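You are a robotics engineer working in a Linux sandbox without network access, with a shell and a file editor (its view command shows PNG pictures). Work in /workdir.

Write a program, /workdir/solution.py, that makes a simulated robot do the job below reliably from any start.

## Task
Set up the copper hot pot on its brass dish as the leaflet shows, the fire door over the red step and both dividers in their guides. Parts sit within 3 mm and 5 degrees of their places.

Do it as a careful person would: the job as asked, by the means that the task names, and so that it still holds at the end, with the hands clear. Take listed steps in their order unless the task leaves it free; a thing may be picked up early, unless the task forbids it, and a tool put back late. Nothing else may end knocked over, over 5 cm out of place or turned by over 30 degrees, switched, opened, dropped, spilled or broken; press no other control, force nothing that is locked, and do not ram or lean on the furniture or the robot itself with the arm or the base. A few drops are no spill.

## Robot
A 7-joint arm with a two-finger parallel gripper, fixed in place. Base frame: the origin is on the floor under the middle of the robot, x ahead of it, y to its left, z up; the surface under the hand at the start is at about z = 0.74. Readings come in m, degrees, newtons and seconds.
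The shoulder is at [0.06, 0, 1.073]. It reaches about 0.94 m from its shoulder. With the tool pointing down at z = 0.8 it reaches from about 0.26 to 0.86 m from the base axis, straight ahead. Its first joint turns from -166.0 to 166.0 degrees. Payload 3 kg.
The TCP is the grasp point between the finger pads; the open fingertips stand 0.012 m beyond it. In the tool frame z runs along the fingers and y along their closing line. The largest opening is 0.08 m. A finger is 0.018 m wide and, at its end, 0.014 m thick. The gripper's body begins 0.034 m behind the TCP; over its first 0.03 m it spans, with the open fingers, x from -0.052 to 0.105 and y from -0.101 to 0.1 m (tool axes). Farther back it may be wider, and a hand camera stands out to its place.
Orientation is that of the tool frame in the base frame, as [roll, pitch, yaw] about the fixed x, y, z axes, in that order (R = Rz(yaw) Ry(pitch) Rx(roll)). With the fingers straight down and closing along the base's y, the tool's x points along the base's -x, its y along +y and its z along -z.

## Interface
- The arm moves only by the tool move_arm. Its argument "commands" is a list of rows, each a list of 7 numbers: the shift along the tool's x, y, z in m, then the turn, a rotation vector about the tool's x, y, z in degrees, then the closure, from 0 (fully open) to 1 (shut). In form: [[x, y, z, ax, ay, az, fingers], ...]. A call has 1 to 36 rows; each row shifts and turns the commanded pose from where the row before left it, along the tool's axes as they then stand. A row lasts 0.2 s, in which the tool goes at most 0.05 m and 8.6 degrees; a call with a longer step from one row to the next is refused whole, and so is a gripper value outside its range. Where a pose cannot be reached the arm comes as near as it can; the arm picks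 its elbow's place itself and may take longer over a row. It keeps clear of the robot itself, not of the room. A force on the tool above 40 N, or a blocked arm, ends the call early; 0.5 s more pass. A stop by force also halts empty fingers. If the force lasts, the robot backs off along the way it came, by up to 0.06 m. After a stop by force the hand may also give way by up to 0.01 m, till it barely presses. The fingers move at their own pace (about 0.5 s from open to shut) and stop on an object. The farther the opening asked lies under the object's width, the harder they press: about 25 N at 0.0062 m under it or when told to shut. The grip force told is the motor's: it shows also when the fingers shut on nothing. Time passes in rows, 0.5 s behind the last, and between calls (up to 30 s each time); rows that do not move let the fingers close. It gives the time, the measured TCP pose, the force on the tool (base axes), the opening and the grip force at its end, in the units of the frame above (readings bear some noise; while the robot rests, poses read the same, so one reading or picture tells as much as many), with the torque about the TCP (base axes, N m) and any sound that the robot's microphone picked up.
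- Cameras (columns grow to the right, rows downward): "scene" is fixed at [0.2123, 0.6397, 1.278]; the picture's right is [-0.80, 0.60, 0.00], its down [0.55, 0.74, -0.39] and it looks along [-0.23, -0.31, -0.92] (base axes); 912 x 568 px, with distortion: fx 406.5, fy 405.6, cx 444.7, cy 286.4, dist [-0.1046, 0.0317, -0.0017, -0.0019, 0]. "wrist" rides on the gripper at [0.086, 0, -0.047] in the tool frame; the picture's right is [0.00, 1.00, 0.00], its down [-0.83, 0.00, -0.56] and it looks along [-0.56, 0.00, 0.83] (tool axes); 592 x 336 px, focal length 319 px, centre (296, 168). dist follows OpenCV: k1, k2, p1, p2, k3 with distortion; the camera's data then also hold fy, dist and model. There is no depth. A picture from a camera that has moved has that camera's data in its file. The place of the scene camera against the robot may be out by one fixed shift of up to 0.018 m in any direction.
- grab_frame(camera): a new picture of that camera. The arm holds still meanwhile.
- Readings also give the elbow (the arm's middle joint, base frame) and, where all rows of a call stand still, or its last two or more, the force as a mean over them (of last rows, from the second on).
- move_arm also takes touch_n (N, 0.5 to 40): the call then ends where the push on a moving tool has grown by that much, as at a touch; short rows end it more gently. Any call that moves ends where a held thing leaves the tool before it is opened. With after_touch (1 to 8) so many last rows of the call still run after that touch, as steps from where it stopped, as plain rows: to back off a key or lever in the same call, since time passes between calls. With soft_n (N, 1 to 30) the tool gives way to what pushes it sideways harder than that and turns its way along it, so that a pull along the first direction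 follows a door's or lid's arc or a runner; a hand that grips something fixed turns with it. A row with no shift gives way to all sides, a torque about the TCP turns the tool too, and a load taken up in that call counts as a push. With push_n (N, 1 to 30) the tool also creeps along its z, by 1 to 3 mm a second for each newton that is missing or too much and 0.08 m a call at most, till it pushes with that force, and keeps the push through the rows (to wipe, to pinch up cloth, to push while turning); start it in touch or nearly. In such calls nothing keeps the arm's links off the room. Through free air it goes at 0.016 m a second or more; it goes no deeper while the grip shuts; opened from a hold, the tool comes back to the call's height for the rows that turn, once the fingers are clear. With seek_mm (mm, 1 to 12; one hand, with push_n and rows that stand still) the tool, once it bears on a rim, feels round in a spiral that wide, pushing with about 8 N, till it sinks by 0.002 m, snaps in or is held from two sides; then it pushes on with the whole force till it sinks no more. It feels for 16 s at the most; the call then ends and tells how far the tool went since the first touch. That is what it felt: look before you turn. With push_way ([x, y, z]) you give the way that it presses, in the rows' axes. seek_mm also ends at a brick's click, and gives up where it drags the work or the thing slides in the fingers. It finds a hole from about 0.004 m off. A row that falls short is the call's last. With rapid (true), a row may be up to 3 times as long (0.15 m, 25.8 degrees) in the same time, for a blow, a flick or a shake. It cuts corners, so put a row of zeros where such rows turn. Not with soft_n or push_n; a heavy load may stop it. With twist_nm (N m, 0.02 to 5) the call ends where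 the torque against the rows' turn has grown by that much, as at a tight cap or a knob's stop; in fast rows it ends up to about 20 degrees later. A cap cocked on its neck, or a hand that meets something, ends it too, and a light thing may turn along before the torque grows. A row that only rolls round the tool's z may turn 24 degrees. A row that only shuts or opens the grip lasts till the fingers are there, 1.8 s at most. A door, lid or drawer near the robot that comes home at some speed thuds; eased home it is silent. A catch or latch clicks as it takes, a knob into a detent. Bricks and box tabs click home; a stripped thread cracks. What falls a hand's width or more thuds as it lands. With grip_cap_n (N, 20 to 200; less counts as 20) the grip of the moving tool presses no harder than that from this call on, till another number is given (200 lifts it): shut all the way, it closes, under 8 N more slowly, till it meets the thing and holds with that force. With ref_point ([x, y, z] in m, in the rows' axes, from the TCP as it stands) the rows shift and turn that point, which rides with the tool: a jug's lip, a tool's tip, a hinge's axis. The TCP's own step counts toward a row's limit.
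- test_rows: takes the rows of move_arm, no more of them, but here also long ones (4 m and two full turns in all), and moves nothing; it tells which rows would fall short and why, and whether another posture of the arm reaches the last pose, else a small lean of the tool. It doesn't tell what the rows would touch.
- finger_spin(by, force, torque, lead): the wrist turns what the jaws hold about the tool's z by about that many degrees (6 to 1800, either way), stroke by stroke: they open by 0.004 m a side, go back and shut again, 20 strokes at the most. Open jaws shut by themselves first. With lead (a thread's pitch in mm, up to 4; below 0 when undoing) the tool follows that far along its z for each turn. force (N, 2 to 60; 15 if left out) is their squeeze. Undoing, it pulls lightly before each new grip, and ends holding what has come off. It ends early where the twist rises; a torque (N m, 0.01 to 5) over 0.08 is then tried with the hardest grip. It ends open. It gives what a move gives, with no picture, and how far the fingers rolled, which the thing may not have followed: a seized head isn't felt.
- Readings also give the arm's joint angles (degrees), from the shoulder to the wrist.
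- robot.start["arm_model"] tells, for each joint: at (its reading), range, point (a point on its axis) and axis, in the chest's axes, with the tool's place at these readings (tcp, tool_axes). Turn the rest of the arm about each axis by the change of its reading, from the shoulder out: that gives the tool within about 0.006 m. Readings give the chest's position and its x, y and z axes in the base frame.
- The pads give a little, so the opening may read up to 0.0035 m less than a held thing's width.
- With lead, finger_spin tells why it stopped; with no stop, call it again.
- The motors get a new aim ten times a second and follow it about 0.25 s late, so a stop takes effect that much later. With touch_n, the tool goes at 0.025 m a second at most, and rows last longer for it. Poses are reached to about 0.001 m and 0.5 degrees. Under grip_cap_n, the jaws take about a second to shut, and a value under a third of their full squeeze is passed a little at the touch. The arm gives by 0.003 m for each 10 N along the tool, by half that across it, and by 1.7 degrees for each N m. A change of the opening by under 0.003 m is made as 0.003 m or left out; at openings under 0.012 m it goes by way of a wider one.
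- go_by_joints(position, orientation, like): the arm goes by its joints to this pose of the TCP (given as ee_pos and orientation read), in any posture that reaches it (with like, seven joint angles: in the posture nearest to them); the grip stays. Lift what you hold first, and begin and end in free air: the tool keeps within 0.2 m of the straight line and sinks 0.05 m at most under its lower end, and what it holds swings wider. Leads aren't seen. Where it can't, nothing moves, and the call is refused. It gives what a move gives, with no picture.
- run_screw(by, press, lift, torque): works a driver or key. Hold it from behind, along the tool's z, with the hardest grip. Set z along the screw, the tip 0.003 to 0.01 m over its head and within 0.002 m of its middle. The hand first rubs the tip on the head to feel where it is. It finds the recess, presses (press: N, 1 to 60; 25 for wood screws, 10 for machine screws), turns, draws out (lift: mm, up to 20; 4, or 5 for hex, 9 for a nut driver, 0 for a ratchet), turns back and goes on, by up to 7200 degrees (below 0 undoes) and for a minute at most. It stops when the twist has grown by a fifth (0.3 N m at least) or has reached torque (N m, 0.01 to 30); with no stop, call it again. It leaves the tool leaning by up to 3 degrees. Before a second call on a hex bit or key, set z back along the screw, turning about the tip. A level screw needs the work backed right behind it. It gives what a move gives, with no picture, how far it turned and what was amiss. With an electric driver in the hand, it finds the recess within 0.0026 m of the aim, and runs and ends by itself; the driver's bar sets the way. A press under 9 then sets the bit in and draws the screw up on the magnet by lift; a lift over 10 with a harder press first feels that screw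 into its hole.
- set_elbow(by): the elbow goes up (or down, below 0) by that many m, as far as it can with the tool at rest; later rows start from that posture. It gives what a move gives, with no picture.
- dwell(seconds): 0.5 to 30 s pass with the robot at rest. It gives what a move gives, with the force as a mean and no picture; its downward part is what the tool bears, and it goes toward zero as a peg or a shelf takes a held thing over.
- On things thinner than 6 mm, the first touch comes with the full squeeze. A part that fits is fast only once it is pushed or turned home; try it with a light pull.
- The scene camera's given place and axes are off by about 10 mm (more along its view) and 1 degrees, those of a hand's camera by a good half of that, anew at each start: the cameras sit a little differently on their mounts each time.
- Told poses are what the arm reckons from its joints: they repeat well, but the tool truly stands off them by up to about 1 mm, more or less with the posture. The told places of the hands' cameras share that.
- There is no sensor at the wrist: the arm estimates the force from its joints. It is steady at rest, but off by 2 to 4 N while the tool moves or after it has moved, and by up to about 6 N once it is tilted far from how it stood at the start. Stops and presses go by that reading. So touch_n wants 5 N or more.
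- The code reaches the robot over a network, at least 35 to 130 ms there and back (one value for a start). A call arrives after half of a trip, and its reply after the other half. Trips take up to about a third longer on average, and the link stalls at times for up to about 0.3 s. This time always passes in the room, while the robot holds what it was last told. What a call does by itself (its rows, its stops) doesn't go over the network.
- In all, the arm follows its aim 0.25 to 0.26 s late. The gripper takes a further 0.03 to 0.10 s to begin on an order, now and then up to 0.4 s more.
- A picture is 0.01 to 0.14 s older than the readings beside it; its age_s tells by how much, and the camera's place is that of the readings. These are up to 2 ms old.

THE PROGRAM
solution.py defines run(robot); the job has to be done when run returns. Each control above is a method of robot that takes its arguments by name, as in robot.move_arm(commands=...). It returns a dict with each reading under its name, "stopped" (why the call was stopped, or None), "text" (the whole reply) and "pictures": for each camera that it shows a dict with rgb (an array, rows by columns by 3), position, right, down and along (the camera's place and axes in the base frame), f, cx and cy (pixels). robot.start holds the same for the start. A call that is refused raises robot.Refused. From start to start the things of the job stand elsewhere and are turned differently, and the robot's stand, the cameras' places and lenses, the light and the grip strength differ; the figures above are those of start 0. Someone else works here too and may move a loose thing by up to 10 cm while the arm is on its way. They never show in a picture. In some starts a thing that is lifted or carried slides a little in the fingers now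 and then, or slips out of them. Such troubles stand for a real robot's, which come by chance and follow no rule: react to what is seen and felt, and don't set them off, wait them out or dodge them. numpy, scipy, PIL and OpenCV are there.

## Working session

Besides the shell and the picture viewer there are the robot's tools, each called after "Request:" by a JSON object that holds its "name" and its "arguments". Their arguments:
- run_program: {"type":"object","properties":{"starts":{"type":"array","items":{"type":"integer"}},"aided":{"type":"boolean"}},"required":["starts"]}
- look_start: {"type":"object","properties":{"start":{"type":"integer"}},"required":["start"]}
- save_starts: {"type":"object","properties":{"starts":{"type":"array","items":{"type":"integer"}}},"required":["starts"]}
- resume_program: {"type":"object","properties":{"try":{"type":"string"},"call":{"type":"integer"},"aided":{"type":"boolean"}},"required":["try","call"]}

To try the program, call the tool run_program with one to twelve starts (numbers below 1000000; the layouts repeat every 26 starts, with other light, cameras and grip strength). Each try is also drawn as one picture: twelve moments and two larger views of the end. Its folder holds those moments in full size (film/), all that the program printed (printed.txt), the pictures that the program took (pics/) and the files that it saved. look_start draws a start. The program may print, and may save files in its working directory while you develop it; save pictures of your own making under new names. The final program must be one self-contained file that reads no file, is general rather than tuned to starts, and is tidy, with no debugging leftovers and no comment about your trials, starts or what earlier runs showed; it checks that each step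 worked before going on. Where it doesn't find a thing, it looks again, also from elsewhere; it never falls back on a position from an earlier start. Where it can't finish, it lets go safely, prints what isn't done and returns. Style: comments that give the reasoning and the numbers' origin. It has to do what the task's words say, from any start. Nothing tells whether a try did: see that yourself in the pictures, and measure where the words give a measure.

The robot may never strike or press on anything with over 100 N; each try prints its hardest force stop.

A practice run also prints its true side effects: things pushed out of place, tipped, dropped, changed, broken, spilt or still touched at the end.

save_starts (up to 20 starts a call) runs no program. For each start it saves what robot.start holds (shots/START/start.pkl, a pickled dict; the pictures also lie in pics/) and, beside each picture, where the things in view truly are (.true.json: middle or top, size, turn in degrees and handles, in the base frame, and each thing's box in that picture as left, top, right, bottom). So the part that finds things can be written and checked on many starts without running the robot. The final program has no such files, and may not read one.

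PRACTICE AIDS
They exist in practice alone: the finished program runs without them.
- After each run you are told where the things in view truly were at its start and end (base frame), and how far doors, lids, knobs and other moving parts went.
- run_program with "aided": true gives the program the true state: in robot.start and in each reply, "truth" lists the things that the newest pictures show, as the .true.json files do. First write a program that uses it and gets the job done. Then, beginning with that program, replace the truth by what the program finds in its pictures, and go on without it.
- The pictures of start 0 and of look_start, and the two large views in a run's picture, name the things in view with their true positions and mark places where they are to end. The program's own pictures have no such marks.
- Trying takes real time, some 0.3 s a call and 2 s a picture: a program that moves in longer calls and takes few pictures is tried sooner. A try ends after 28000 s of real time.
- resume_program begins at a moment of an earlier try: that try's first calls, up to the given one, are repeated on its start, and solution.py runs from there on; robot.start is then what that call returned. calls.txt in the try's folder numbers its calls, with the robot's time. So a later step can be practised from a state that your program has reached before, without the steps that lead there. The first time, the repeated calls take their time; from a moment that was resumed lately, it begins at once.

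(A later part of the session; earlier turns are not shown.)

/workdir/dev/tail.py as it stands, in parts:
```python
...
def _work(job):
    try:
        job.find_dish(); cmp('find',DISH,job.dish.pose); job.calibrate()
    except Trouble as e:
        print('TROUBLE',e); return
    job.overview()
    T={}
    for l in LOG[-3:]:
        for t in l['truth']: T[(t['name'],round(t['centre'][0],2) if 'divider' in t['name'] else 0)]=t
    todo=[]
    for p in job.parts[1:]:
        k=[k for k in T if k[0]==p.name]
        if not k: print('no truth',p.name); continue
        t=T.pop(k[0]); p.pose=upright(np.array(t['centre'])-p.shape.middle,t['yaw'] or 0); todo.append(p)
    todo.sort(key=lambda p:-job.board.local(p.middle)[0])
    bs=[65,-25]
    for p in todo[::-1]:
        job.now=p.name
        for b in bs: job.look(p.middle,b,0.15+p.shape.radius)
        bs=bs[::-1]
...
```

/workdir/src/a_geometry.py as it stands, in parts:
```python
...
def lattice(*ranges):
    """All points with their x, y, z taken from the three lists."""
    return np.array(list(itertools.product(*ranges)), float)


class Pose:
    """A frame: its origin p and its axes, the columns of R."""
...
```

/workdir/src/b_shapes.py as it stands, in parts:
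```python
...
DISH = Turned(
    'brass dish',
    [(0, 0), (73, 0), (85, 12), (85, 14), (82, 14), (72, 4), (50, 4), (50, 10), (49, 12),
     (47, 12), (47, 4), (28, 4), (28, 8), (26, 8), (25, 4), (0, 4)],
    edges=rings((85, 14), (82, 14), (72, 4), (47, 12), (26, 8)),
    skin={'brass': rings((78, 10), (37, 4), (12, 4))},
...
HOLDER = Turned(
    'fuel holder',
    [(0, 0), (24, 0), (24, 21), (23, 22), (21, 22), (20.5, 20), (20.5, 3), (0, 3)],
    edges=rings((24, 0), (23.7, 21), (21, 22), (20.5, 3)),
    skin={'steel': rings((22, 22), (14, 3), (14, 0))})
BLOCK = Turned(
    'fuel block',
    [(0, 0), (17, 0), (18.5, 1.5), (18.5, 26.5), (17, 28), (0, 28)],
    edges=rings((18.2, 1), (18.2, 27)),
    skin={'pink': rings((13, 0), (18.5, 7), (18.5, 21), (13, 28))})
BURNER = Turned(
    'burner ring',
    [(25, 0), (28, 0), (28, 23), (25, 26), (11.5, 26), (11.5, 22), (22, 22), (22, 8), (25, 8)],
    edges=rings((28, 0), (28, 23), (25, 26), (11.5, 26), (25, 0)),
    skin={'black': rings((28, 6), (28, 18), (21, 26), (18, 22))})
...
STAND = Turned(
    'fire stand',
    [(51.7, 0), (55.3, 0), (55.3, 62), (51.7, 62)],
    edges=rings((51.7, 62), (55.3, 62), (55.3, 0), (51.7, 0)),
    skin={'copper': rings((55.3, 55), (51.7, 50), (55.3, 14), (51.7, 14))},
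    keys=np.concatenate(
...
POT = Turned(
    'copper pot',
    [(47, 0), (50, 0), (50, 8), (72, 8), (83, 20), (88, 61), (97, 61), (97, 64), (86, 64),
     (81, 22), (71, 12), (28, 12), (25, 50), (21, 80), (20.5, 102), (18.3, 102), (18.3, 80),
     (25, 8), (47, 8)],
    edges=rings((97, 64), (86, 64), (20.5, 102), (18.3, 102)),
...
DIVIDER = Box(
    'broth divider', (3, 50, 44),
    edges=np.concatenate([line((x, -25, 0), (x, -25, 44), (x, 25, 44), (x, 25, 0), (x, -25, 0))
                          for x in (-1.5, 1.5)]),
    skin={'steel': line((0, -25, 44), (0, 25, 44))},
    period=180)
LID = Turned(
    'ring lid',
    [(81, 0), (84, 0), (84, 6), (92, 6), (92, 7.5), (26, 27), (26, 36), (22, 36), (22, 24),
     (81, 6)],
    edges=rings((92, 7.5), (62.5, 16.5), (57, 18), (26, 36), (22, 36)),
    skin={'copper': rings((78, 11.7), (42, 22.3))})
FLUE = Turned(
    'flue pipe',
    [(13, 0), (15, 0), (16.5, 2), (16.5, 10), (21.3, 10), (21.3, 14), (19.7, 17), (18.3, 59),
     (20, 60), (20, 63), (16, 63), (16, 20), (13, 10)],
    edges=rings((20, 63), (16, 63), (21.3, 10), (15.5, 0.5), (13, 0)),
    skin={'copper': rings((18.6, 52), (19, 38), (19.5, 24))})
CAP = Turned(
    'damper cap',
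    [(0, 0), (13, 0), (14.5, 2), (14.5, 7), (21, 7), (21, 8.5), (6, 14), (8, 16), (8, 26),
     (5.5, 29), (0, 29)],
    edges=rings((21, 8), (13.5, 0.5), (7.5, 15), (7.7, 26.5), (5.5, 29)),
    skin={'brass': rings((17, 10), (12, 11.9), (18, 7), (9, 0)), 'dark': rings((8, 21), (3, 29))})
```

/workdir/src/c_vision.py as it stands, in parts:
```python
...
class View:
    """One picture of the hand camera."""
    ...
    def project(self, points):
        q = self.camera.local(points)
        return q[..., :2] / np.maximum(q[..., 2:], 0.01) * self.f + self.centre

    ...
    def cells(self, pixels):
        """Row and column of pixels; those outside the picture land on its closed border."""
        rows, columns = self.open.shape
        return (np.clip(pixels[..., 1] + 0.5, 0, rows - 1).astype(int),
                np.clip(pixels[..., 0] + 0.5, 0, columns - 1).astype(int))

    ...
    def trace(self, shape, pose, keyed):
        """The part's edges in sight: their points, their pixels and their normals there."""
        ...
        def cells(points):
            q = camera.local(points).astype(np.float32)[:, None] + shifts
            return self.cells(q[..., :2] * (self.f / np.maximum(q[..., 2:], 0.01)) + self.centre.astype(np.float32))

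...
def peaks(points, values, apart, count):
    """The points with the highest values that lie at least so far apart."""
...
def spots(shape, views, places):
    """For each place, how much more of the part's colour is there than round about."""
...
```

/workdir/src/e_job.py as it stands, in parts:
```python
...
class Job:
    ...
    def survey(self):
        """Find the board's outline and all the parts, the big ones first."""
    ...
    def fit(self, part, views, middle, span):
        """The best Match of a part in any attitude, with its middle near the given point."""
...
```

Request:
{"name": "run_program", "arguments": {"starts": [38,40,41,42,43,44,45,47,48,49,50,51], "aided": true}}

```text
start 38: the program ran to its end; ended at 108 s after 58 calls; force stops 0; side effects: none; picture: runs/012_start38/film.png
truly, at the start (base frame, m): fuel holder middle [0.153, 0.631, 0.763], turned -45.0 degrees; fuel block middle [0.351, 0.456, 0.766], turned -47.0 degrees; burner ring middle [0.267, 0.518, 0.765], turned -45.0 degrees; fire stand middle [0.046, 0.742, 0.783], turned -142.0 degrees; copper pot middle [0.262, 0.786, 0.803], turned -45.0 degrees; broth divider middle [0.461, 0.331, 0.774], turned -45.0 degrees; broth divider middle [0.518, 0.274, 0.774], turned -45.0 degrees; ring lid middle [0.622, 0.418, 0.77], turned -132.0 degrees; flue pipe middle [0.383, 0.349, 0.783], turned 16.0 degrees; damper cap middle [0.285, 0.408, 0.759], turned 173.0 degrees; bamboo board middle [0.38, 0.575, 0.752], turned -45.0 degrees; brass dish middle [0.412, 0.607, 0.76], turned -45.0 degrees
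truly, at the end (base frame, m): fuel holder middle [0.153, 0.631, 0.763], turned -45.0 degrees; fuel block middle [0.351, 0.456, 0.766], turned -47.0 degrees; burner ring middle [0.267, 0.518, 0.765], turned -45.0 degrees; fire stand middle [0.046, 0.742, 0.783], turned -142.0 degrees; copper pot middle [0.262, 0.786, 0.803], turned -45.0 degrees; broth divider middle [0.461, 0.331, 0.774], turned -45.0 degrees; broth divider middle [0.518, 0.274, 0.774], turned -45.0 degrees; ring lid middle [0.622, 0.418, 0.77], turned -132.0 degrees; flue pipe middle [0.383, 0.349, 0.783], turned 16.0 degrees; damper cap middle [0.285, 0.408, 0.759], turned 173.0 degrees; bamboo board middle [0.38, 0.575, 0.752], turned -45.0 degrees; yellow t-shirt middle [0.868, 0.357, 0.752], its own corners (two of the hem, then the upper outer ends) [[0.73, 0.319, 0.742], [0.736, 0.33, 0.752], [0.858, 0.332, 0.756], [0.873, 0.325, 0.745]], the middle of its top edge [0.849, 0.237, 0.749], 25% lying open; brass dish middle [0.412, 0.607, 0.76], turned -45.0 degrees
   find     brass dish    at [407.4 611.5 756.2] tilt 0.0 yaw -42.0/None
   calib    brass dish    err [-0.9  0.5 -1.9] tilt 0.0/0 yaw -44.8/-45.0
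   slip [-4.1  3.  -2.4] [ 0.1 -0.2 -0.2]
cpu 5 s, 29 pictures

start 40: the program ran to its end; ended at 107 s after 58 calls; force stops 0; side effects: none; picture: runs/012_start40/film.png
truly, at the start (base frame, m): fuel holder middle [0.321, 0.498, 0.763], turned -44.0 degrees; fuel block middle [0.255, 0.434, 0.76], turned 17.0 degrees; burner ring middle [0.423, 0.354, 0.765], turned -126.0 degrees; fire stand middle [0.206, 0.575, 0.783], turned -20.0 degrees; copper pot middle [0.404, 0.644, 0.803], turned -45.0 degrees; broth divider middle [0.602, 0.19, 0.774], turned -45.0 degrees; broth divider middle [0.659, 0.133, 0.774], turned -45.0 degrees; ring lid middle [0.697, 0.32, 0.77], turned 54.0 degrees; flue pipe middle [0.56, 0.242, 0.783], turned 177.0 degrees; damper cap middle [0.592, 0.099, 0.757], turned -12.0 degrees; bamboo board middle [0.521, 0.433, 0.752], turned -45.0 degrees
truly, at the end (base frame, m): fuel holder middle [0.321, 0.498, 0.763], turned -44.0 degrees; fuel block middle [0.255, 0.434, 0.76], turned 17.0 degrees; burner ring middle [0.423, 0.354, 0.765], turned -126.0 degrees; fire stand middle [0.206, 0.575, 0.783], turned -20.0 degrees; copper pot middle [0.404, 0.644, 0.803], turned -45.0 degrees; broth divider middle [0.602, 0.19, 0.774], turned -45.0 degrees; broth divider middle [0.659, 0.133, 0.774], turned -45.0 degrees; ring lid middle [0.697, 0.32, 0.77], turned 54.0 degrees; flue pipe middle [0.56, 0.242, 0.783], turned 177.0 degrees; damper cap middle [0.592, 0.099, 0.757], turned -12.0 degrees; bamboo board middle [0.521, 0.433, 0.752], turned -45.0 degrees; brass dish middle [0.553, 0.465, 0.76], turned -45.0 degrees; yellow t-shirt middle [1.009, 0.215, 0.752], its own corners (two of the hem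, then the upper outer ends) [[0.871, 0.177, 0.742], [0.878, 0.188, 0.752], [1.0, 0.191, 0.756], [1.014, 0.183, 0.745]], the middle of its top edge [0.991, 0.096, 0.749], 25% lying open
   find     brass dish    at [559.7 462.2 745. ] tilt 0.0 yaw -44.0/None
   calib    brass dish    err [-0.2  0.2 -0.7] tilt 0.0/0 yaw -44.6/-45.0
   slip [  4.2   1.7 -13.3] [-0.3  0.3 -0.1]
cpu 5 s, 29 pictures

start 41: the program ran to its end; ended at 105 s after 60 calls; force stops 0; side effects: none; picture: runs/012_start41/film.png
truly, at the start (base frame, m): fuel holder middle [0.325, 0.518, 0.763], turned -111.0 degrees; fuel block middle [0.475, 0.303, 0.766], turned 134.0 degrees; burner ring middle [0.431, 0.392, 0.765], turned -49.0 degrees; fire stand middle [0.167, 0.578, 0.78], turned -62.0 degrees; copper pot middle [0.404, 0.644, 0.803], turned -45.0 degrees; broth divider middle [0.602, 0.19, 0.774], turned -45.0 degrees; broth divider middle [0.659, 0.133, 0.774], turned -45.0 degrees; ring lid middle [0.742, 0.259, 0.77], turned -53.0 degrees; flue pipe middle [0.329, 0.407, 0.783], turned -114.0 degrees; damper cap middle [0.519, 0.172, 0.757], turned 168.0 degrees
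truly, at the end (base frame, m): fuel holder middle [0.325, 0.518, 0.763], turned -111.0 degrees; fuel block middle [0.475, 0.303, 0.766], turned 134.0 degrees; burner ring middle [0.431, 0.392, 0.765], turned -49.0 degrees; fire stand middle [0.167, 0.578, 0.78], turned -62.0 degrees; copper pot middle [0.404, 0.644, 0.803], turned -45.0 degrees; broth divider middle [0.602, 0.19, 0.774], turned -45.0 degrees; broth divider middle [0.659, 0.133, 0.774], turned -45.0 degrees; ring lid middle [0.742, 0.259, 0.77], turned -53.0 degrees; flue pipe middle [0.329, 0.407, 0.783], turned -114.0 degrees; damper cap middle [0.519, 0.172, 0.757], turned 168.0 degrees; bamboo board middle [0.521, 0.433, 0.752], turned -45.0 degrees; brass dish middle [0.553, 0.465, 0.76], turned -45.0 degrees; yellow t-shirt middle [1.009, 0.215, 0.752], its own corners (two of the hem, then the upper outer ends) [[0.871, 0.177, 0.742], [0.878, 0.188, 0.752], [1.0, 0.191, 0.756], [1.014, 0.183, 0.745]], the middle of its top edge [0.991, 0.096, 0.749], 25% lying open
   find     brass dish    err [ 7.2  5.  -2.9] tilt 0.0/0 yaw -46.0/-45.0
   calib    brass dish    err [ 0.4  0.4 -2.8] tilt 0.0/0 yaw -44.3/-45.0
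   slip [ 0.5 -4.8 -4.8] [-0.   0.6 -0.1]
cpu 6 s, 30 pictures

start 42: the program ran to its end; ended at 110 s after 60 calls; force stops 0; side effects: none; picture: runs/012_start42/film.png
truly, at the start (base frame, m): fuel holder middle [0.245, 0.603, 0.763], turned 43.0 degrees; fuel block middle [0.319, 0.369, 0.759], turned 79.0 degrees; burner ring middle [0.302, 0.524, 0.765], turned 125.0 degrees; fire stand middle [0.123, 0.662, 0.783], turned 103.0 degrees; copper pot middle [0.333, 0.715, 0.803], turned -45.0 degrees; broth divider middle [0.532, 0.26, 0.774], turned -45.0 degrees; broth divider middle [0.588, 0.204, 0.774], turned -45.0 degrees; ring lid middle [0.682, 0.404, 0.77], turned -108.0 degrees; flue pipe middle [0.513, 0.297, 0.783], turned 47.0 degrees; damper cap middle [0.421, 0.366, 0.766], turned 8.0 degrees; bamboo board middle [0.45, 0.504, 0.752], turned -45.0 degrees
truly, at the end (base frame, m): fuel holder middle [0.245, 0.603, 0.763], turned 43.0 degrees; fuel block middle [0.319, 0.369, 0.759], turned 79.0 degrees; burner ring middle [0.302, 0.524, 0.765], turned 125.0 degrees; fire stand middle [0.123, 0.662, 0.783], turned 103.0 degrees; copper pot middle [0.333, 0.715, 0.803], turned -45.0 degrees; broth divider middle [0.532, 0.26, 0.774], turned -45.0 degrees; broth divider middle [0.588, 0.204, 0.774], turned -45.0 degrees; ring lid middle [0.682, 0.404, 0.77], turned -108.0 degrees; flue pipe middle [0.513, 0.297, 0.783], turned 47.0 degrees; damper cap middle [0.421, 0.366, 0.766], turned 8.0 degrees; bamboo board middle [0.45, 0.504, 0.752], turned -45.0 degrees; brass dish middle [0.482, 0.536, 0.76], turned -45.0 degrees; yellow t-shirt middle [0.939, 0.286, 0.752], its own corners (two of the hem, then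 the upper outer ends) [[0.8, 0.248, 0.742], [0.807, 0.259, 0.752], [0.929, 0.262, 0.756], [0.944, 0.254, 0.745]], the middle of its top edge [0.92, 0.166, 0.749], 25% lying open
   find     brass dish    err [ 1.9 -2.4 -4.9] tilt 0.0/0 yaw -44.0/-45.0
   calib    brass dish    err [ 0.9 -1.  -1.4] tilt 0.0/0 yaw -44.4/-45.0
   slip [ 1.5  1.5 -2.3] [0.  0.1 0.1]
cpu 5 s, 30 pictures

start 43: the program ran to its end; ended at 105 s after 58 calls; force stops 0; side effects: none; picture: runs/012_start43/film.png
truly, at the start (base frame, m): fuel holder middle [0.012, 0.505, 0.763], turned 0.0 degrees; fuel block middle [0.09, 0.505, 0.766], turned 0.0 degrees; burner ring middle [0.2, 0.448, 0.763], turned -95.0 degrees; fire stand middle [-0.119, 0.494, 0.783], turned -44.0 degrees; copper pot middle [-0.02, 0.691, 0.803], turned 0.0 degrees; broth divider middle [0.442, 0.51, 0.774], turned 0.0 degrees; broth divider middle [0.522, 0.51, 0.774], turned 0.0 degrees; ring lid middle [0.456, 0.731, 0.77], turned 73.0 degrees; flue pipe middle [0.378, 0.468, 0.783], turned 172.0 degrees; damper cap middle [0.288, 0.484, 0.766], turned 37.0 degrees; bamboo board middle [0.212, 0.625, 0.752], turned 0.0 degrees; brass dish middle [0.212, 0.67, 0.76], turned 0.0 degrees
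truly, at the end (base frame, m): fuel holder middle [0.012, 0.505, 0.763], turned 0.0 degrees; fuel block middle [0.09, 0.505, 0.766], turned 0.0 degrees; burner ring middle [0.2, 0.448, 0.763], turned -95.0 degrees; fire stand middle [-0.119, 0.494, 0.783], turned -44.0 degrees; copper pot middle [-0.02, 0.691, 0.803], turned 0.0 degrees; broth divider middle [0.442, 0.51, 0.774], turned 0.0 degrees; broth divider middle [0.522, 0.51, 0.774], turned 0.0 degrees; ring lid middle [0.456, 0.731, 0.77], turned 73.0 degrees; flue pipe middle [0.378, 0.468, 0.783], turned 172.0 degrees; damper cap middle [0.288, 0.484, 0.766], turned 37.0 degrees; bamboo board middle [0.212, 0.625, 0.752], turned 0.0 degrees; brass dish middle [0.212, 0.67, 0.76], turned 0.0 degrees; yellow t-shirt middle [0.712, 0.816, 0.752], its own corners (two of the hem, then the upper outer ends) [[0.641, 0.691, 0.742], [0.638, 0.704, 0.752], [0.722, 0.792, 0.756], [0.738, 0.797, 0.745]], the middle of its top edge [0.783, 0.718, 0.749], 25% lying open
   find     brass dish    err [ 4.1 -6.9  6.7] tilt 0.0/0 yaw 0.0/0.0
   calib    brass dish    err [-0.9  0.9 -1.3] tilt 0.0/0 yaw 0.6/0.0
   slip [ 1.3  5.7 10.4] [ 0.4  0.3 -0.2]
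cpu 6 s, 29 pictures

start 44: the program ran to its end; ended at 104 s after 58 calls; force stops 0; side effects: none; picture: runs/012_start44/film.png
truly, at the start (base frame, m): fuel holder middle [0.06, 0.627, 0.763], turned -62.0 degrees; fuel block middle [0.05, 0.541, 0.76], turned 176.0 degrees; burner ring middle [0.173, 0.56, 0.765], turned -153.0 degrees; fire stand middle [-0.096, 0.617, 0.783], turned 0.0 degrees; copper pot middle [-0.02, 0.791, 0.803], turned 0.0 degrees; broth divider middle [0.442, 0.61, 0.774], turned 0.0 degrees; broth divider middle [0.522, 0.61, 0.774], turned 0.0 degrees; ring lid middle [0.474, 0.771, 0.77], turned 73.0 degrees; flue pipe middle [0.389, 0.609, 0.783], turned -138.0 degrees; damper cap middle [0.284, 0.629, 0.766], turned 97.0 degrees
truly, at the end (base frame, m): fuel holder middle [0.06, 0.627, 0.763], turned -62.0 degrees; fuel block middle [0.05, 0.541, 0.76], turned 176.0 degrees; burner ring middle [0.173, 0.56, 0.765], turned -153.0 degrees; fire stand middle [-0.096, 0.617, 0.783], turned 0.0 degrees; copper pot middle [-0.02, 0.791, 0.803], turned 0.0 degrees; broth divider middle [0.442, 0.61, 0.774], turned 0.0 degrees; broth divider middle [0.522, 0.61, 0.774], turned 0.0 degrees; ring lid middle [0.474, 0.771, 0.77], turned 73.0 degrees; flue pipe middle [0.389, 0.609, 0.783], turned -138.0 degrees; damper cap middle [0.284, 0.629, 0.766], turned 97.0 degrees; bamboo board middle [0.212, 0.725, 0.752], turned 0.0 degrees; brass dish middle [0.212, 0.77, 0.76], turned 0.0 degrees; yellow t-shirt middle [0.712, 0.916, 0.752], its own corners (two of the hem, then the upper outer ends) [[0.641, 0.791, 0.742], [0.638, 0.804, 0.752], [0.722, 0.892, 0.756], [0.738, 0.897, 0.745]], the middle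 of its top edge [0.783, 0.818, 0.749], 25% lying open
   find     brass dish    at [214.9 773.1 760.8] tilt 0.0 yaw 0.0/None
   calib    brass dish    err [-0.8  0.3 -1.7] tilt 0.0/0 yaw 0.3/0.0
   slip [ 3.4 -0.2 -1.3] [0.4 0.1 0.3]
cpu 5 s, 29 pictures

start 45: the program ran to its end; ended at 110 s after 60 calls; force stops 0; side effects: none; picture: runs/012_start45/film.png
truly, at the start (base frame, m): fuel holder middle [0.104, 0.663, 0.763], turned -50.0 degrees; fuel block middle [0.246, 0.544, 0.766], turned 137.0 degrees; burner ring middle [0.301, 0.511, 0.765], turned -127.0 degrees; fire stand middle [-0.004, 0.756, 0.778], turned -150.0 degrees; copper pot middle [0.262, 0.786, 0.803], turned -45.0 degrees; broth divider middle [0.461, 0.331, 0.774], turned -45.0 degrees; broth divider middle [0.518, 0.274, 0.774], turned -45.0 degrees; ring lid middle [0.677, 0.448, 0.77], turned -44.0 degrees; flue pipe middle [0.489, 0.47, 0.783], turned -13.0 degrees; damper cap middle [0.265, 0.427, 0.759], turned -169.0 degrees
truly, at the end (base frame, m): fuel holder middle [0.104, 0.663, 0.763], turned -50.0 degrees; fuel block middle [0.246, 0.544, 0.766], turned 137.0 degrees; burner ring middle [0.301, 0.511, 0.765], turned -127.0 degrees; fire stand middle [-0.004, 0.756, 0.778], turned -150.0 degrees; copper pot middle [0.209, 0.776, 0.803], turned -45.0 degrees; broth divider middle [0.461, 0.331, 0.774], turned -45.0 degrees; broth divider middle [0.518, 0.274, 0.774], turned -45.0 degrees; ring lid middle [0.677, 0.448, 0.77], turned -44.0 degrees; flue pipe middle [0.489, 0.47, 0.783], turned -13.0 degrees; damper cap middle [0.265, 0.427, 0.759], turned -169.0 degrees; bamboo board middle [0.38, 0.575, 0.752], turned -45.0 degrees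; yellow t-shirt middle [0.868, 0.357, 0.752], its own corners (two of the hem, then the upper outer ends) [[0.73, 0.319, 0.742], [0.736, 0.33, 0.752], [0.858, 0.332, 0.756], [0.873, 0.325, 0.745]], the middle of its top edge [0.849, 0.237, 0.749], 25% lying open; brass dish middle [0.412, 0.607, 0.76], turned -45.0 degrees
   find     brass dish    err [-4.2  2.8 -4.4] tilt 0.0/0 yaw -44.0/-45.0
   calib    brass dish    err [-1.7  0.4 -2. ] tilt 0.0/0 yaw -44.6/-45.0
   slip [ 0.2 -3.1 -1.6] [-0.4 -0.4  0.3]
cpu 5 s, 30 pictures

start 47: the program ran to its end; ended at 106 s after 58 calls; force stops 0; side effects: none; picture: runs/012_start47/film.png
truly, at the start (base frame, m): fuel holder middle [0.124, 0.511, 0.763], turned 170.0 degrees; fuel block middle [0.131, 0.415, 0.754], turned -39.0 degrees; burner ring middle [0.216, 0.451, 0.765], turned -17.0 degrees; fire stand middle [-0.021, 0.647, 0.783], turned -59.0 degrees; copper pot middle [0.17, 0.723, 0.803], turned 141.0 degrees; broth divider middle [0.39, 0.26, 0.774], turned -45.0 degrees; broth divider middle [0.447, 0.204, 0.774], turned -45.0 degrees; ring lid middle [0.528, 0.425, 0.77], turned 55.0 degrees; flue pipe middle [0.283, 0.399, 0.783], turned 68.0 degrees; damper cap middle [0.374, 0.174, 0.759], turned -36.0 degrees; bamboo board middle [0.309, 0.504, 0.752], turned -45.0 degrees; brass dish middle [0.341, 0.536, 0.76], turned -45.0 degrees
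truly, at the end (base frame, m): fuel holder middle [0.124, 0.511, 0.763], turned 170.0 degrees; fuel block middle [0.131, 0.415, 0.754], turned -39.0 degrees; burner ring middle [0.216, 0.451, 0.765], turned -17.0 degrees; fire stand middle [-0.021, 0.647, 0.783], turned -59.0 degrees; copper pot middle [0.17, 0.723, 0.803], turned 141.0 degrees; broth divider middle [0.39, 0.26, 0.774], turned -45.0 degrees; broth divider middle [0.447, 0.204, 0.774], turned -45.0 degrees; ring lid middle [0.528, 0.425, 0.77], turned 55.0 degrees; flue pipe middle [0.283, 0.399, 0.783], turned 68.0 degrees; damper cap middle [0.374, 0.174, 0.759], turned -36.0 degrees; bamboo board middle [0.309, 0.504, 0.752], turned -45.0 degrees; brass dish middle [0.341, 0.536, 0.76], turned -45.0 degrees; yellow t-shirt middle [0.797, 0.286, 0.752], its own corners (two of the hem, then the upper outer ends) [[0.659, 0.248, 0.742], [0.666, 0.259, 0.752], [0.788, 0.262, 0.756], [0.802, 0.254, 0.745]], the middle of its top edge [0.779, 0.166, 0.749], 25% lying open
   find     brass dish    err [-3.1  1.8 -0.9] tilt 0.0/0 yaw -48.0/-45.0
   calib    brass dish    err [-0.3 -0.4 -1.5] tilt 0.0/0 yaw -44.7/-45.0
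   slip [-0.4  0.6 -7.1] [0.  0.1 0.4]
cpu 5 s, 29 pictures

start 48: the program ran to its end; ended at 108 s after 62 calls; force stops 0; side effects: none; picture: runs/012_start48/film.png
truly, at the start (base frame, m): fuel holder middle [0.375, 0.301, 0.763], turned -74.0 degrees; fuel block middle [0.289, 0.315, 0.754], turned 114.0 degrees; burner ring middle [0.479, 0.235, 0.765], turned -45.0 degrees; fire stand middle [0.234, 0.474, 0.78], turned 149.0 degrees; copper pot middle [0.448, 0.526, 0.803], turned -41.0 degrees; broth divider middle [0.673, 0.048, 0.774], turned -45.0 degrees; broth divider middle [0.73, -0.008, 0.774], turned -45.0 degrees; ring lid middle [0.832, 0.148, 0.77], turned -150.0 degrees; flue pipe middle [0.586, 0.069, 0.783], turned -56.0 degrees; damper cap middle [0.585, 0.166, 0.766], turned 116.0 degrees
truly, at the end (base frame, m): fuel holder middle [0.375, 0.301, 0.763], turned -74.0 degrees; fuel block middle [0.289, 0.315, 0.754], turned 114.0 degrees; burner ring middle [0.479, 0.235, 0.765], turned -45.0 degrees; fire stand middle [0.234, 0.474, 0.78], turned 149.0 degrees; copper pot middle [0.448, 0.526, 0.803], turned -41.0 degrees; broth divider middle [0.673, 0.048, 0.774], turned -45.0 degrees; broth divider middle [0.73, -0.008, 0.774], turned -45.0 degrees; ring lid middle [0.832, 0.148, 0.77], turned -150.0 degrees; flue pipe middle [0.586, 0.069, 0.783], turned -56.0 degrees; damper cap middle [0.585, 0.166, 0.766], turned 116.0 degrees; bamboo board middle [0.592, 0.292, 0.752], turned -45.0 degrees; brass dish middle [0.624, 0.324, 0.76], turned -45.0 degrees; yellow t-shirt middle [1.08, 0.074, 0.752], its own corners (two of the hem, then the upper outer ends) [[0.942, 0.036, 0.742], [0.948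, 0.047, 0.752], [1.071, 0.05, 0.756], [1.085, 0.042, 0.745]], the middle of its top edge [1.062, -0.046, 0.749], 25% lying open
   find     brass dish    err [ 2.4  3.1 -3.7] tilt 0.0/0 yaw -44.0/-45.0
   calib    brass dish    err [-0.2  0.1 -1.4] tilt 0.0/0 yaw -44.8/-45.0
   slip [-1.6 -3.4 -4.1] [-0.2 -0.1 -0.4]
cpu 6 s, 31 pictures

start 49: the program ran to its end; ended at 110 s after 62 calls; force stops 0; side effects: none; picture: runs/012_start49/film.png
truly, at the start (base frame, m): fuel holder middle [0.112, 0.505, 0.763], turned 0.0 degrees; fuel block middle [0.19, 0.505, 0.766], turned 0.0 degrees; burner ring middle [0.29, 0.535, 0.765], turned 90.0 degrees; fire stand middle [-0.008, 0.488, 0.783], turned -57.0 degrees; copper pot middle [0.08, 0.691, 0.803], turned 0.0 degrees; broth divider middle [0.542, 0.51, 0.774], turned 0.0 degrees; broth divider middle [0.622, 0.51, 0.774], turned 0.0 degrees; ring lid middle [0.583, 0.65, 0.77], turned -87.0 degrees; flue pipe middle [0.428, 0.48, 0.783], turned -10.0 degrees; damper cap middle [0.257, 0.438, 0.757], turned -176.0 degrees
truly, at the end (base frame, m): fuel holder middle [0.112, 0.505, 0.763], turned 0.0 degrees; fuel block middle [0.19, 0.505, 0.766], turned 0.0 degrees; burner ring middle [0.29, 0.535, 0.765], turned 90.0 degrees; fire stand middle [-0.008, 0.488, 0.783], turned -57.0 degrees; copper pot middle [0.08, 0.691, 0.803], turned 0.0 degrees; broth divider middle [0.542, 0.51, 0.774], turned 0.0 degrees; broth divider middle [0.622, 0.51, 0.774], turned 0.0 degrees; ring lid middle [0.583, 0.65, 0.77], turned -87.0 degrees; flue pipe middle [0.428, 0.48, 0.783], turned -10.0 degrees; damper cap middle [0.257, 0.438, 0.757], turned -176.0 degrees; bamboo board middle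 [0.312, 0.625, 0.752], turned 0.0 degrees; brass dish middle [0.312, 0.67, 0.76], turned 0.0 degrees; yellow t-shirt middle [0.812, 0.816, 0.752], its own corners (two of the hem, then the upper outer ends) [[0.741, 0.691, 0.742], [0.738, 0.704, 0.752], [0.822, 0.792, 0.756], [0.838, 0.797, 0.745]], the middle of its top edge [0.883, 0.718, 0.749], 25% lying open
   find     brass dish    err [-2.  -3.2 -3.4] tilt 0.0/0 yaw -0.0/0.0
   calib    brass dish    err [-0.3  0.  -1.8] tilt 0.0/0 yaw -0.2/0.0
   slip [-2.1  3.   2.4] [-0.2  0.1 -0. ]
cpu 6 s, 31 pictures

start 50: the program ran to its end; ended at 104 s after 58 calls; force stops 0; side effects: none; picture: runs/012_start50/film.png
truly, at the start (base frame, m): fuel holder middle [0.366, 0.349, 0.763], turned -45.0 degrees; fuel block middle [0.421, 0.293, 0.766], turned -45.0 degrees; burner ring middle [0.474, 0.253, 0.765], turned 38.0 degrees; fire stand middle [0.298, 0.433, 0.783], turned -45.0 degrees; copper pot middle [0.414, 0.572, 0.803], turned -51.0 degrees; broth divider middle [0.673, 0.048, 0.774], turned -45.0 degrees; broth divider middle [0.73, -0.008, 0.774], turned -45.0 degrees; ring lid middle [0.902, 0.157, 0.769], turned -45.0 degrees; flue pipe middle [0.686, 0.181, 0.783], turned 3.0 degrees; damper cap middle [0.537, 0.186, 0.766], turned -86.0 degrees; bamboo board middle [0.592, 0.292, 0.752], turned -45.0 degrees; brass dish middle [0.624, 0.324, 0.76], turned -45.0 degrees
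truly, at the end (base frame, m): fuel holder middle [0.366, 0.349, 0.763], turned -45.0 degrees; fuel block middle [0.421, 0.293, 0.766], turned -45.0 degrees; burner ring middle [0.474, 0.253, 0.765], turned 38.0 degrees; fire stand middle [0.298, 0.433, 0.783], turned -45.0 degrees; copper pot middle [0.414, 0.572, 0.803], turned -51.0 degrees; broth divider middle [0.673, 0.048, 0.774], turned -45.0 degrees; broth divider middle [0.73, -0.008, 0.774], turned -45.0 degrees; ring lid middle [0.902, 0.157, 0.769], turned -45.0 degrees; flue pipe middle [0.686, 0.181, 0.783], turned 3.0 degrees; damper cap middle [0.537, 0.186, 0.766], turned -86.0 degrees; yellow t-shirt middle [1.08, 0.074, 0.752], its own corners (two of the hem, then the upper outer ends) [[0.942, 0.036, 0.742], [0.948, 0.047, 0.752], [1.071, 0.05, 0.756], [1.085, 0.042, 0.745]], the middle of its top edge [1.062, -0.046, 0.749], 25% lying open; brass dish middle [0.624, 0.324, 0.76], turned -45.0 degrees; bamboo board middle [0.592, 0.292, 0.752], turned -45.0 degrees
   find     brass dish    err [  7.4  -1.3 -11.4] tilt 0.0/0 yaw -44.0/-45.0
   calib    brass dish    err [ 0.9 -0.5 -1.6] tilt 0.0/0 yaw -45.0/-45.0
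   slip [  2.9  -0.1 -12.2] [-0.2 -0.2 -0. ]
cpu 5 s, 29 pictures

start 51: the program ran to its end; ended at 105 s after 58 calls; force stops 0; side effects: none; picture: runs/012_start51/film.png
truly, at the start (base frame, m): fuel holder middle [0.083, 0.561, 0.763], turned -45.0 degrees; fuel block middle [0.138, 0.506, 0.766], turned -45.0 degrees; burner ring middle [0.196, 0.448, 0.765], turned -45.0 degrees; fire stand middle [-0.008, 0.638, 0.783], turned -138.0 degrees; copper pot middle [0.131, 0.757, 0.803], turned 130.0 degrees; broth divider middle [0.39, 0.26, 0.774], turned -45.0 degrees; broth divider middle [0.447, 0.204, 0.774], turned -45.0 degrees; ring lid middle [0.527, 0.358, 0.77], turned -30.0 degrees; flue pipe middle [0.359, 0.309, 0.783], turned -114.0 degrees; damper cap middle [0.423, 0.126, 0.759], turned 55.0 degrees; bamboo board middle [0.309, 0.504, 0.752], turned -45.0 degrees; brass dish middle [0.341, 0.536, 0.76], turned -45.0 degrees
truly, at the end (base frame, m): fuel holder middle [0.083, 0.561, 0.763], turned -45.0 degrees; fuel block middle [0.138, 0.506, 0.766], turned -45.0 degrees; burner ring middle [0.196, 0.448, 0.765], turned -45.0 degrees; fire stand middle [-0.008, 0.638, 0.783], turned -138.0 degrees; copper pot middle [0.131, 0.757, 0.803], turned 130.0 degrees; broth divider middle [0.39, 0.26, 0.774], turned -45.0 degrees; broth divider middle [0.447, 0.204, 0.774], turned -45.0 degrees; ring lid middle [0.527, 0.358, 0.77], turned -30.0 degrees; flue pipe middle [0.359, 0.309, 0.783], turned -114.0 degrees; damper cap middle [0.423, 0.126, 0.759], turned 55.0 degrees; bamboo board middle [0.309, 0.504, 0.752], turned -45.0 degrees; yellow t-shirt middle [0.797, 0.286, 0.752], its own corners (two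 of the hem, then the upper outer ends) [[0.659, 0.248, 0.742], [0.666, 0.259, 0.752], [0.788, 0.262, 0.756], [0.802, 0.254, 0.745]], the middle of its top edge [0.779, 0.166, 0.749], 25% lying open; brass dish middle [0.341, 0.536, 0.76], turned -45.0 degrees
   find     brass dish    err [-1.1 -1.1  5.1] tilt 0.0/0 yaw -42.0/-45.0
   calib    brass dish    err [-0.2 -0.1 -1.2] tilt 0.0/0 yaw -44.7/-45.0
   slip [ 0.6 -1.8  5.6] [ 0.  -0.1 -0.3]
cpu 5 s, 29 pictures
```

```bash
cd /workdir && cp dev/tail.py dev/tail_survey.py && cp dev/tail_full.py dev/tail.py && cat > dev/off.py <<'E'
import pickle,sys,time,glob,os
os.environ['OMP_NUM_THREADS']='1';os.environ['OPENBLAS_NUM_THREADS']='1'
for f in sorted(glob.glob('/workdir/src/[a-z]_*.py')): exec(compile(open(f).read(),f,'exec'))
cv2.setNumThreads(1)
np.set_printoptions(precision=1,suppress=True,linewidth=200)
SH={s.name:s for s in (DISH,HOLDER,BLOCK,BURNER,STAND,POT,DIVIDER,LID,FLUE,CAP)}
class Fake:
    start=dict(ee_pos=[.4,.4,1],orientation=[180,0,180],grip_width=.08)
def load(d): return pickle.load(open(d+'/log.pkl','rb'))
def job_at(l,poses=True):
    j=Job(Fake()); j.optics.slip=Pose(*l['slip']); j.optics.wood=l['wood']; j.board=Pose(*l['board'])
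    for p,(n,pose,placed) in zip(j.parts,l['parts']):
        if pose is not None and (poses or p is j.dish): p.pose=Pose(*pose); p.placed=placed
    return j
def view_of(j,l):
    v=View(l['pic'],l['w'],j.optics); v.blockers=[(p.shape,p.pose) for p in j.parts if p.placed]; return v
def truth(ls,name,near):
    c=[t for l in ls for t in l['truth'] if t['name']==name]
    return min(c,key=lambda t:np.linalg.norm(np.array(t['centre'])-near)) if c else None
def draw(view,items,sc=2,crop=None,keyed=True):
    im=cv2.resize(view.rgb[...,::-1].astype(np.uint8),None,fx=sc,fy=sc,interpolation=cv2.INTER_CUBIC if sc>=1 else cv2.INTER_AREA)
    for shape,pose in items:
        _,px,_=view.trace(shape,pose,keyed)
        for u in px: cv2.circle(im,tuple(int(round(x)) for x in (u+.5)*sc-.5),1 if sc>1.5 else 0,(0,255,0) if view.open[view.cells(u)] else (0,0,255),-1)
    if crop:
        c=(view.project(items[0][1](items[0][0].middle))*sc).astype(int); im=cv2.getRectSubPix(im,(crop,crop),(float(np.clip(c[0],0,im.shape[1])),float(np.clip(c[1],0,im.shape[0]-crop/2))))
    return im
def sheet(ims,cols,f='/tmp/a.png'):
    ims=list(ims)
    while len(ims)%cols: ims.append(ims[0]*0)
    cv2.imwrite(f,np.vstack([np.hstack(ims[i:i+cols]) for i in range(0,len(ims),cols)]))
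RUNS=sorted(glob.glob('/workdir/runs/01[12]_start*'))
E
cat > dev/o1.py <<'E'
exec(open('/workdir/dev/off.py').read())
from multiprocessing import Pool
def one(d):
    L=load(d); ov=[l for l in L if l['name']=='overview'][:3]
    j=job_at(ov[0],False); vs=[view_of(j,l) for l in ov]
    for v in vs: v.blockers=[]
    j.overview=lambda *a: vs
    t0=time.time(); j.survey(); out=[]
    for p in j.parts[1:]:
        if not p.pose: out.append('%s MISSING'%p.name); continue
        t=truth(ov,p.name,p.middle); e=(p.middle-t['centre'])*1000
        tl=min(p.pose.tilt,180-p.pose.tilt) if p.shape is BLOCK else p.pose.tilt
        if np.linalg.norm(e)>5 or abs(tl-t['tilt'])>10: out.append('%s %s tilt %.0f/%d'%(p.name,e,tl,t['tilt']))
    return '%s %.0fs %s'%(d[-7:],time.time()-t0,'; '.join(out))
with Pool(2) as P:
    for r in P.imap(one,RUNS+['/workdir/runs/010_start20']): print(r,flush=True)
E
python3 dev/o1.py
python3 - <<'E'
exec(open('/workdir/dev/off.py').read())
ims=[]
for d in RUNS:
    L=load(d); l=[l for l in L if l['name']=='overview'][1]
    im=cv2.resize(l['pic']['rgb'][...,::-1],None,fx=.6,fy=.6,interpolation=cv2.INTER_AREA); cv2.putText(im,d[-2:],(3,14),0,.5,(0,0,255)); ims.append(im)
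sheet(ims,4)
E
```

```text
start26 24s 
start27 23s 
start28 23s 
start29 24s 
start30 22s 
start31 23s 
start32 22s burner ring [-202.5  256.2  -12.8] tilt 5/0
start33 22s 
start34 22s 
start35 22s damper cap [415.1 247.4  10.1] tilt 125/11
start36 23s 
start37 23s 
start38 24s 
start40 24s damper cap [298.1  66.1  -0.6] tilt 127/11
start41 24s damper cap [427.7  93.4  -4.2] tilt 119/11
start42 24s 
start43 26s 
start44 25s 
start45 26s damper cap MISSING
start47 25s burner ring [ 25.  340.2 -14.1] tilt 180/0
start48 24s burner ring [ 39.7 368.  -17.8] tilt 3/0
start49 24s burner ring [-200.   250.1  -10.8] tilt 4/0; damper cap [480.2 364.6  -4.3] tilt 119/10
start50 25s 
start51 25s damper cap [252.9 105.5   1.2] tilt 126/31
start20 26s burner ring [ 58.4 348.8 -17.9] tilt 3/0
```

View /tmp/a.png

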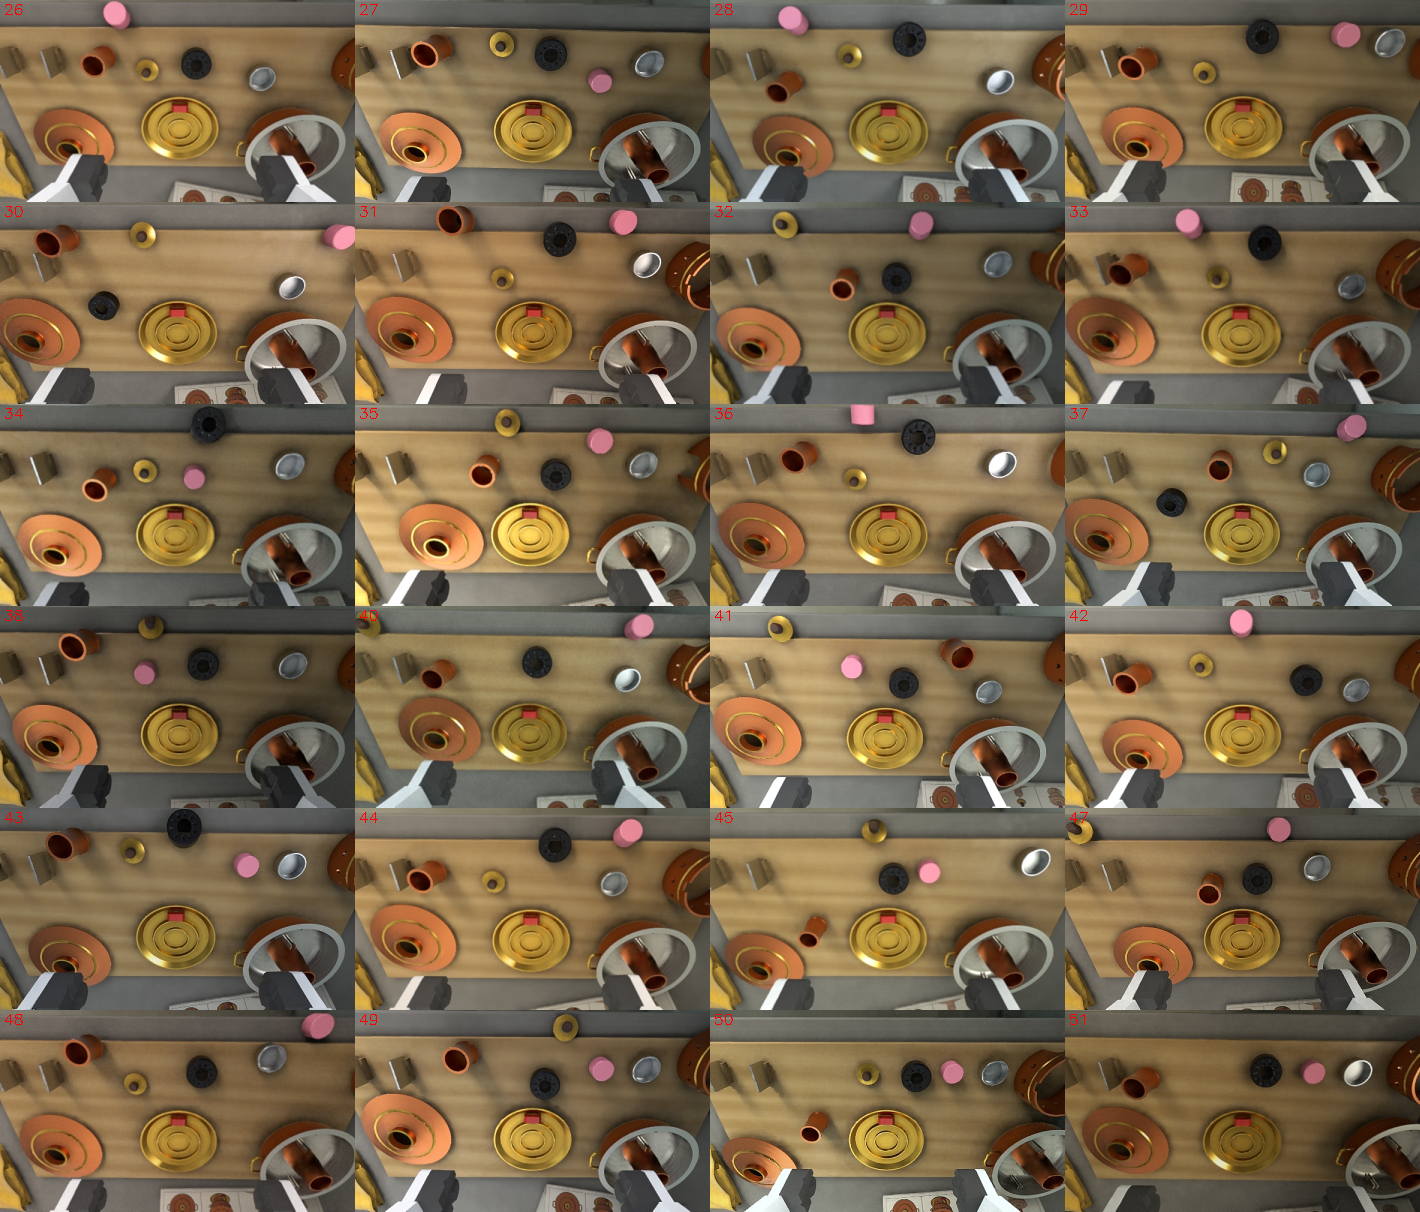

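```bash
cd /workdir && cat > dev/o2.py <<'E'
exec(open('/workdir/dev/off.py').read())
from multiprocessing import Pool
def one(a):
    d,name=a
    d=[r for r in RUNS if r.endswith(d)][0]
    L=load(d); ov=[l for l in L if l['name']=='overview'][:3]
    j=job_at(L[-1],True); vs=[view_of(j,l) for l in ov]
    part=[p for p in j.parts if p.name==name][0]; shape=part.shape
    for p in j.parts:
        if p.shape.radius<shape.radius: p.pose=None
    t=truth(ov,name,0); tc=np.array(t['centre'])
    for v in vs: v.blockers=[]
    places = j.board(lattice(np.arange(-0.5, 0.5, 0.006), np.arange(-0.24, 0.24, 0.006), [0.009]))
    for other in j.parts:
        if other.pose and other is not part and other.shape is not DIVIDER:
            places = places[np.linalg.norm((places - other.middle)[:, :2], axis=1) > other.shape.radius]
    values = spots(shape, vs, places + shape.middle)
    o=d[-7:]+' '+name+'\n'
    for pl in peaks(places,values,.03,5)+[tc-shape.middle]:
        m=j.fit(part,vs,pl+shape.middle,.015)
        o+='  d %.0f v %.2f -> err %.0f tilt %.0f score %.0f e%.2f c%.2f s%.2f\n'%(np.linalg.norm(pl+shape.middle-tc)*1000,spots(shape,vs,pl[None]+shape.middle)[0],np.linalg.norm(m.pose(shape.middle)-tc)*1000,m.pose.tilt,m.score,m.edges,m.colour,m.seen)
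    return o
with Pool(2) as P:
    for r in P.imap(one,[('32','burner ring'),('47','burner ring'),('35','damper cap'),('40','damper cap'),('45','damper cap'),('51','damper cap')]): print(r,end='',flush=True)
E
python3 dev/o2.py
```

```text
start32 burner ring
  d 5 v 1.42 -> err 0 tilt 1 score 126 e0.44 c0.68 s1.00
  d 328 v 0.77 -> err 322 tilt 1 score 53 e0.57 c0.52 s0.35
  d 420 v 0.63 -> err 433 tilt 178 score -24 e0.22 c0.46 s0.50
  d 26 v 0.55 -> err 17 tilt 90 score 5 e0.19 c0.77 s1.00
  d 380 v 0.45 -> err 377 tilt 90 score 10 e0.27 c0.77 s0.34
  d 0 v 1.40 -> err 0 tilt 0 score 125 e0.44 c0.68 s1.00
start47 burner ring
  d 5 v 1.39 -> err 1 tilt 0 score 283 e0.72 c0.69 s1.00
  d 348 v 0.84 -> err 342 tilt 180 score 89 e0.74 c0.65 s0.33
  d 299 v 0.79 -> err 310 tilt 179 score 9 e0.32 c0.57 s0.38
  d 27 v 0.52 -> err 11 tilt 15 score 63 e0.32 c0.70 s1.00
  d 33 v 0.32 -> err 22 tilt 90 score 15 e0.22 c0.72 s1.00
  d 0 v 1.34 -> err 1 tilt 0 score 282 e0.72 c0.69 s1.00
start35 damper cap
  d 471 v 0.84 -> err 483 tilt 125 score 43 e0.45 c0.86 s0.33
  d 528 v 0.76 -> err 528 tilt 121 score 80 e0.37 c0.97 s0.63
  d 566 v 0.73 -> err 545 tilt 123 score 85 e0.41 c0.93 s0.69
  d 9 v 0.62 -> err 2 tilt 11 score 147 e0.71 c0.97 s0.76
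  d 501 v 0.60 -> err 507 tilt 129 score 39 e0.42 c0.83 s0.33
  d 0 v 0.37 -> err 2 tilt 11 score 147 e0.71 c0.97 s0.76
start40 damper cap
  d 296 v 0.82 -> err 296 tilt 128 score 35 e0.38 c0.86 s0.33
  d 451 v 0.76 -> err 446 tilt 123 score 62 e0.32 c0.95 s0.61
  d 366 v 0.72 -> err 359 tilt 123 score 69 e0.35 c0.92 s0.65
  d 394 v 0.70 -> err 401 tilt 122 score 79 e0.37 c0.96 s0.68
  d 9 v 0.67 -> err 1 tilt 10 score 119 e0.71 c0.96 s0.60
  d 0 v 0.39 -> err 1 tilt 10 score 119 e0.70 c0.96 s0.60
start45 damper cap
  d 483 v 0.74 -> err 498 tilt 127 score 37 e0.37 c0.87 s0.33
  d 584 v 0.74 -> err 568 tilt 130 score 68 e0.35 c0.91 s0.68
  d 523 v 0.74 -> err 515 tilt 128 score 66 e0.35 c0.92 s0.65
  d 542 v 0.68 -> err 543 tilt 121 score 78 e0.34 c0.99 s0.69
  d 12 v 0.68 -> err 2 tilt 32 score 158 e0.64 c0.94 s0.97
  d 0 v 0.48 -> err 2 tilt 32 score 158 e0.64 c0.94 s0.97
start51 damper cap
  d 432 v 0.78 -> err 426 tilt 127 score 64 e0.33 c0.90 s0.63
  d 269 v 0.74 -> err 279 tilt 126 score 43 e0.43 c0.85 s0.34
  d 15 v 0.66 -> err 2 tilt 30 score 61 e0.72 c0.92 s0.32
  d 375 v 0.66 -> err 373 tilt 121 score 68 e0.33 c0.96 s0.69
  d 401 v 0.59 -> err 391 tilt 122 score 75 e0.36 c0.94 s0.69
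  d 0 v 0.42 -> err 2 tilt 30 score 61 e0.72 c0.92 s0.32
```

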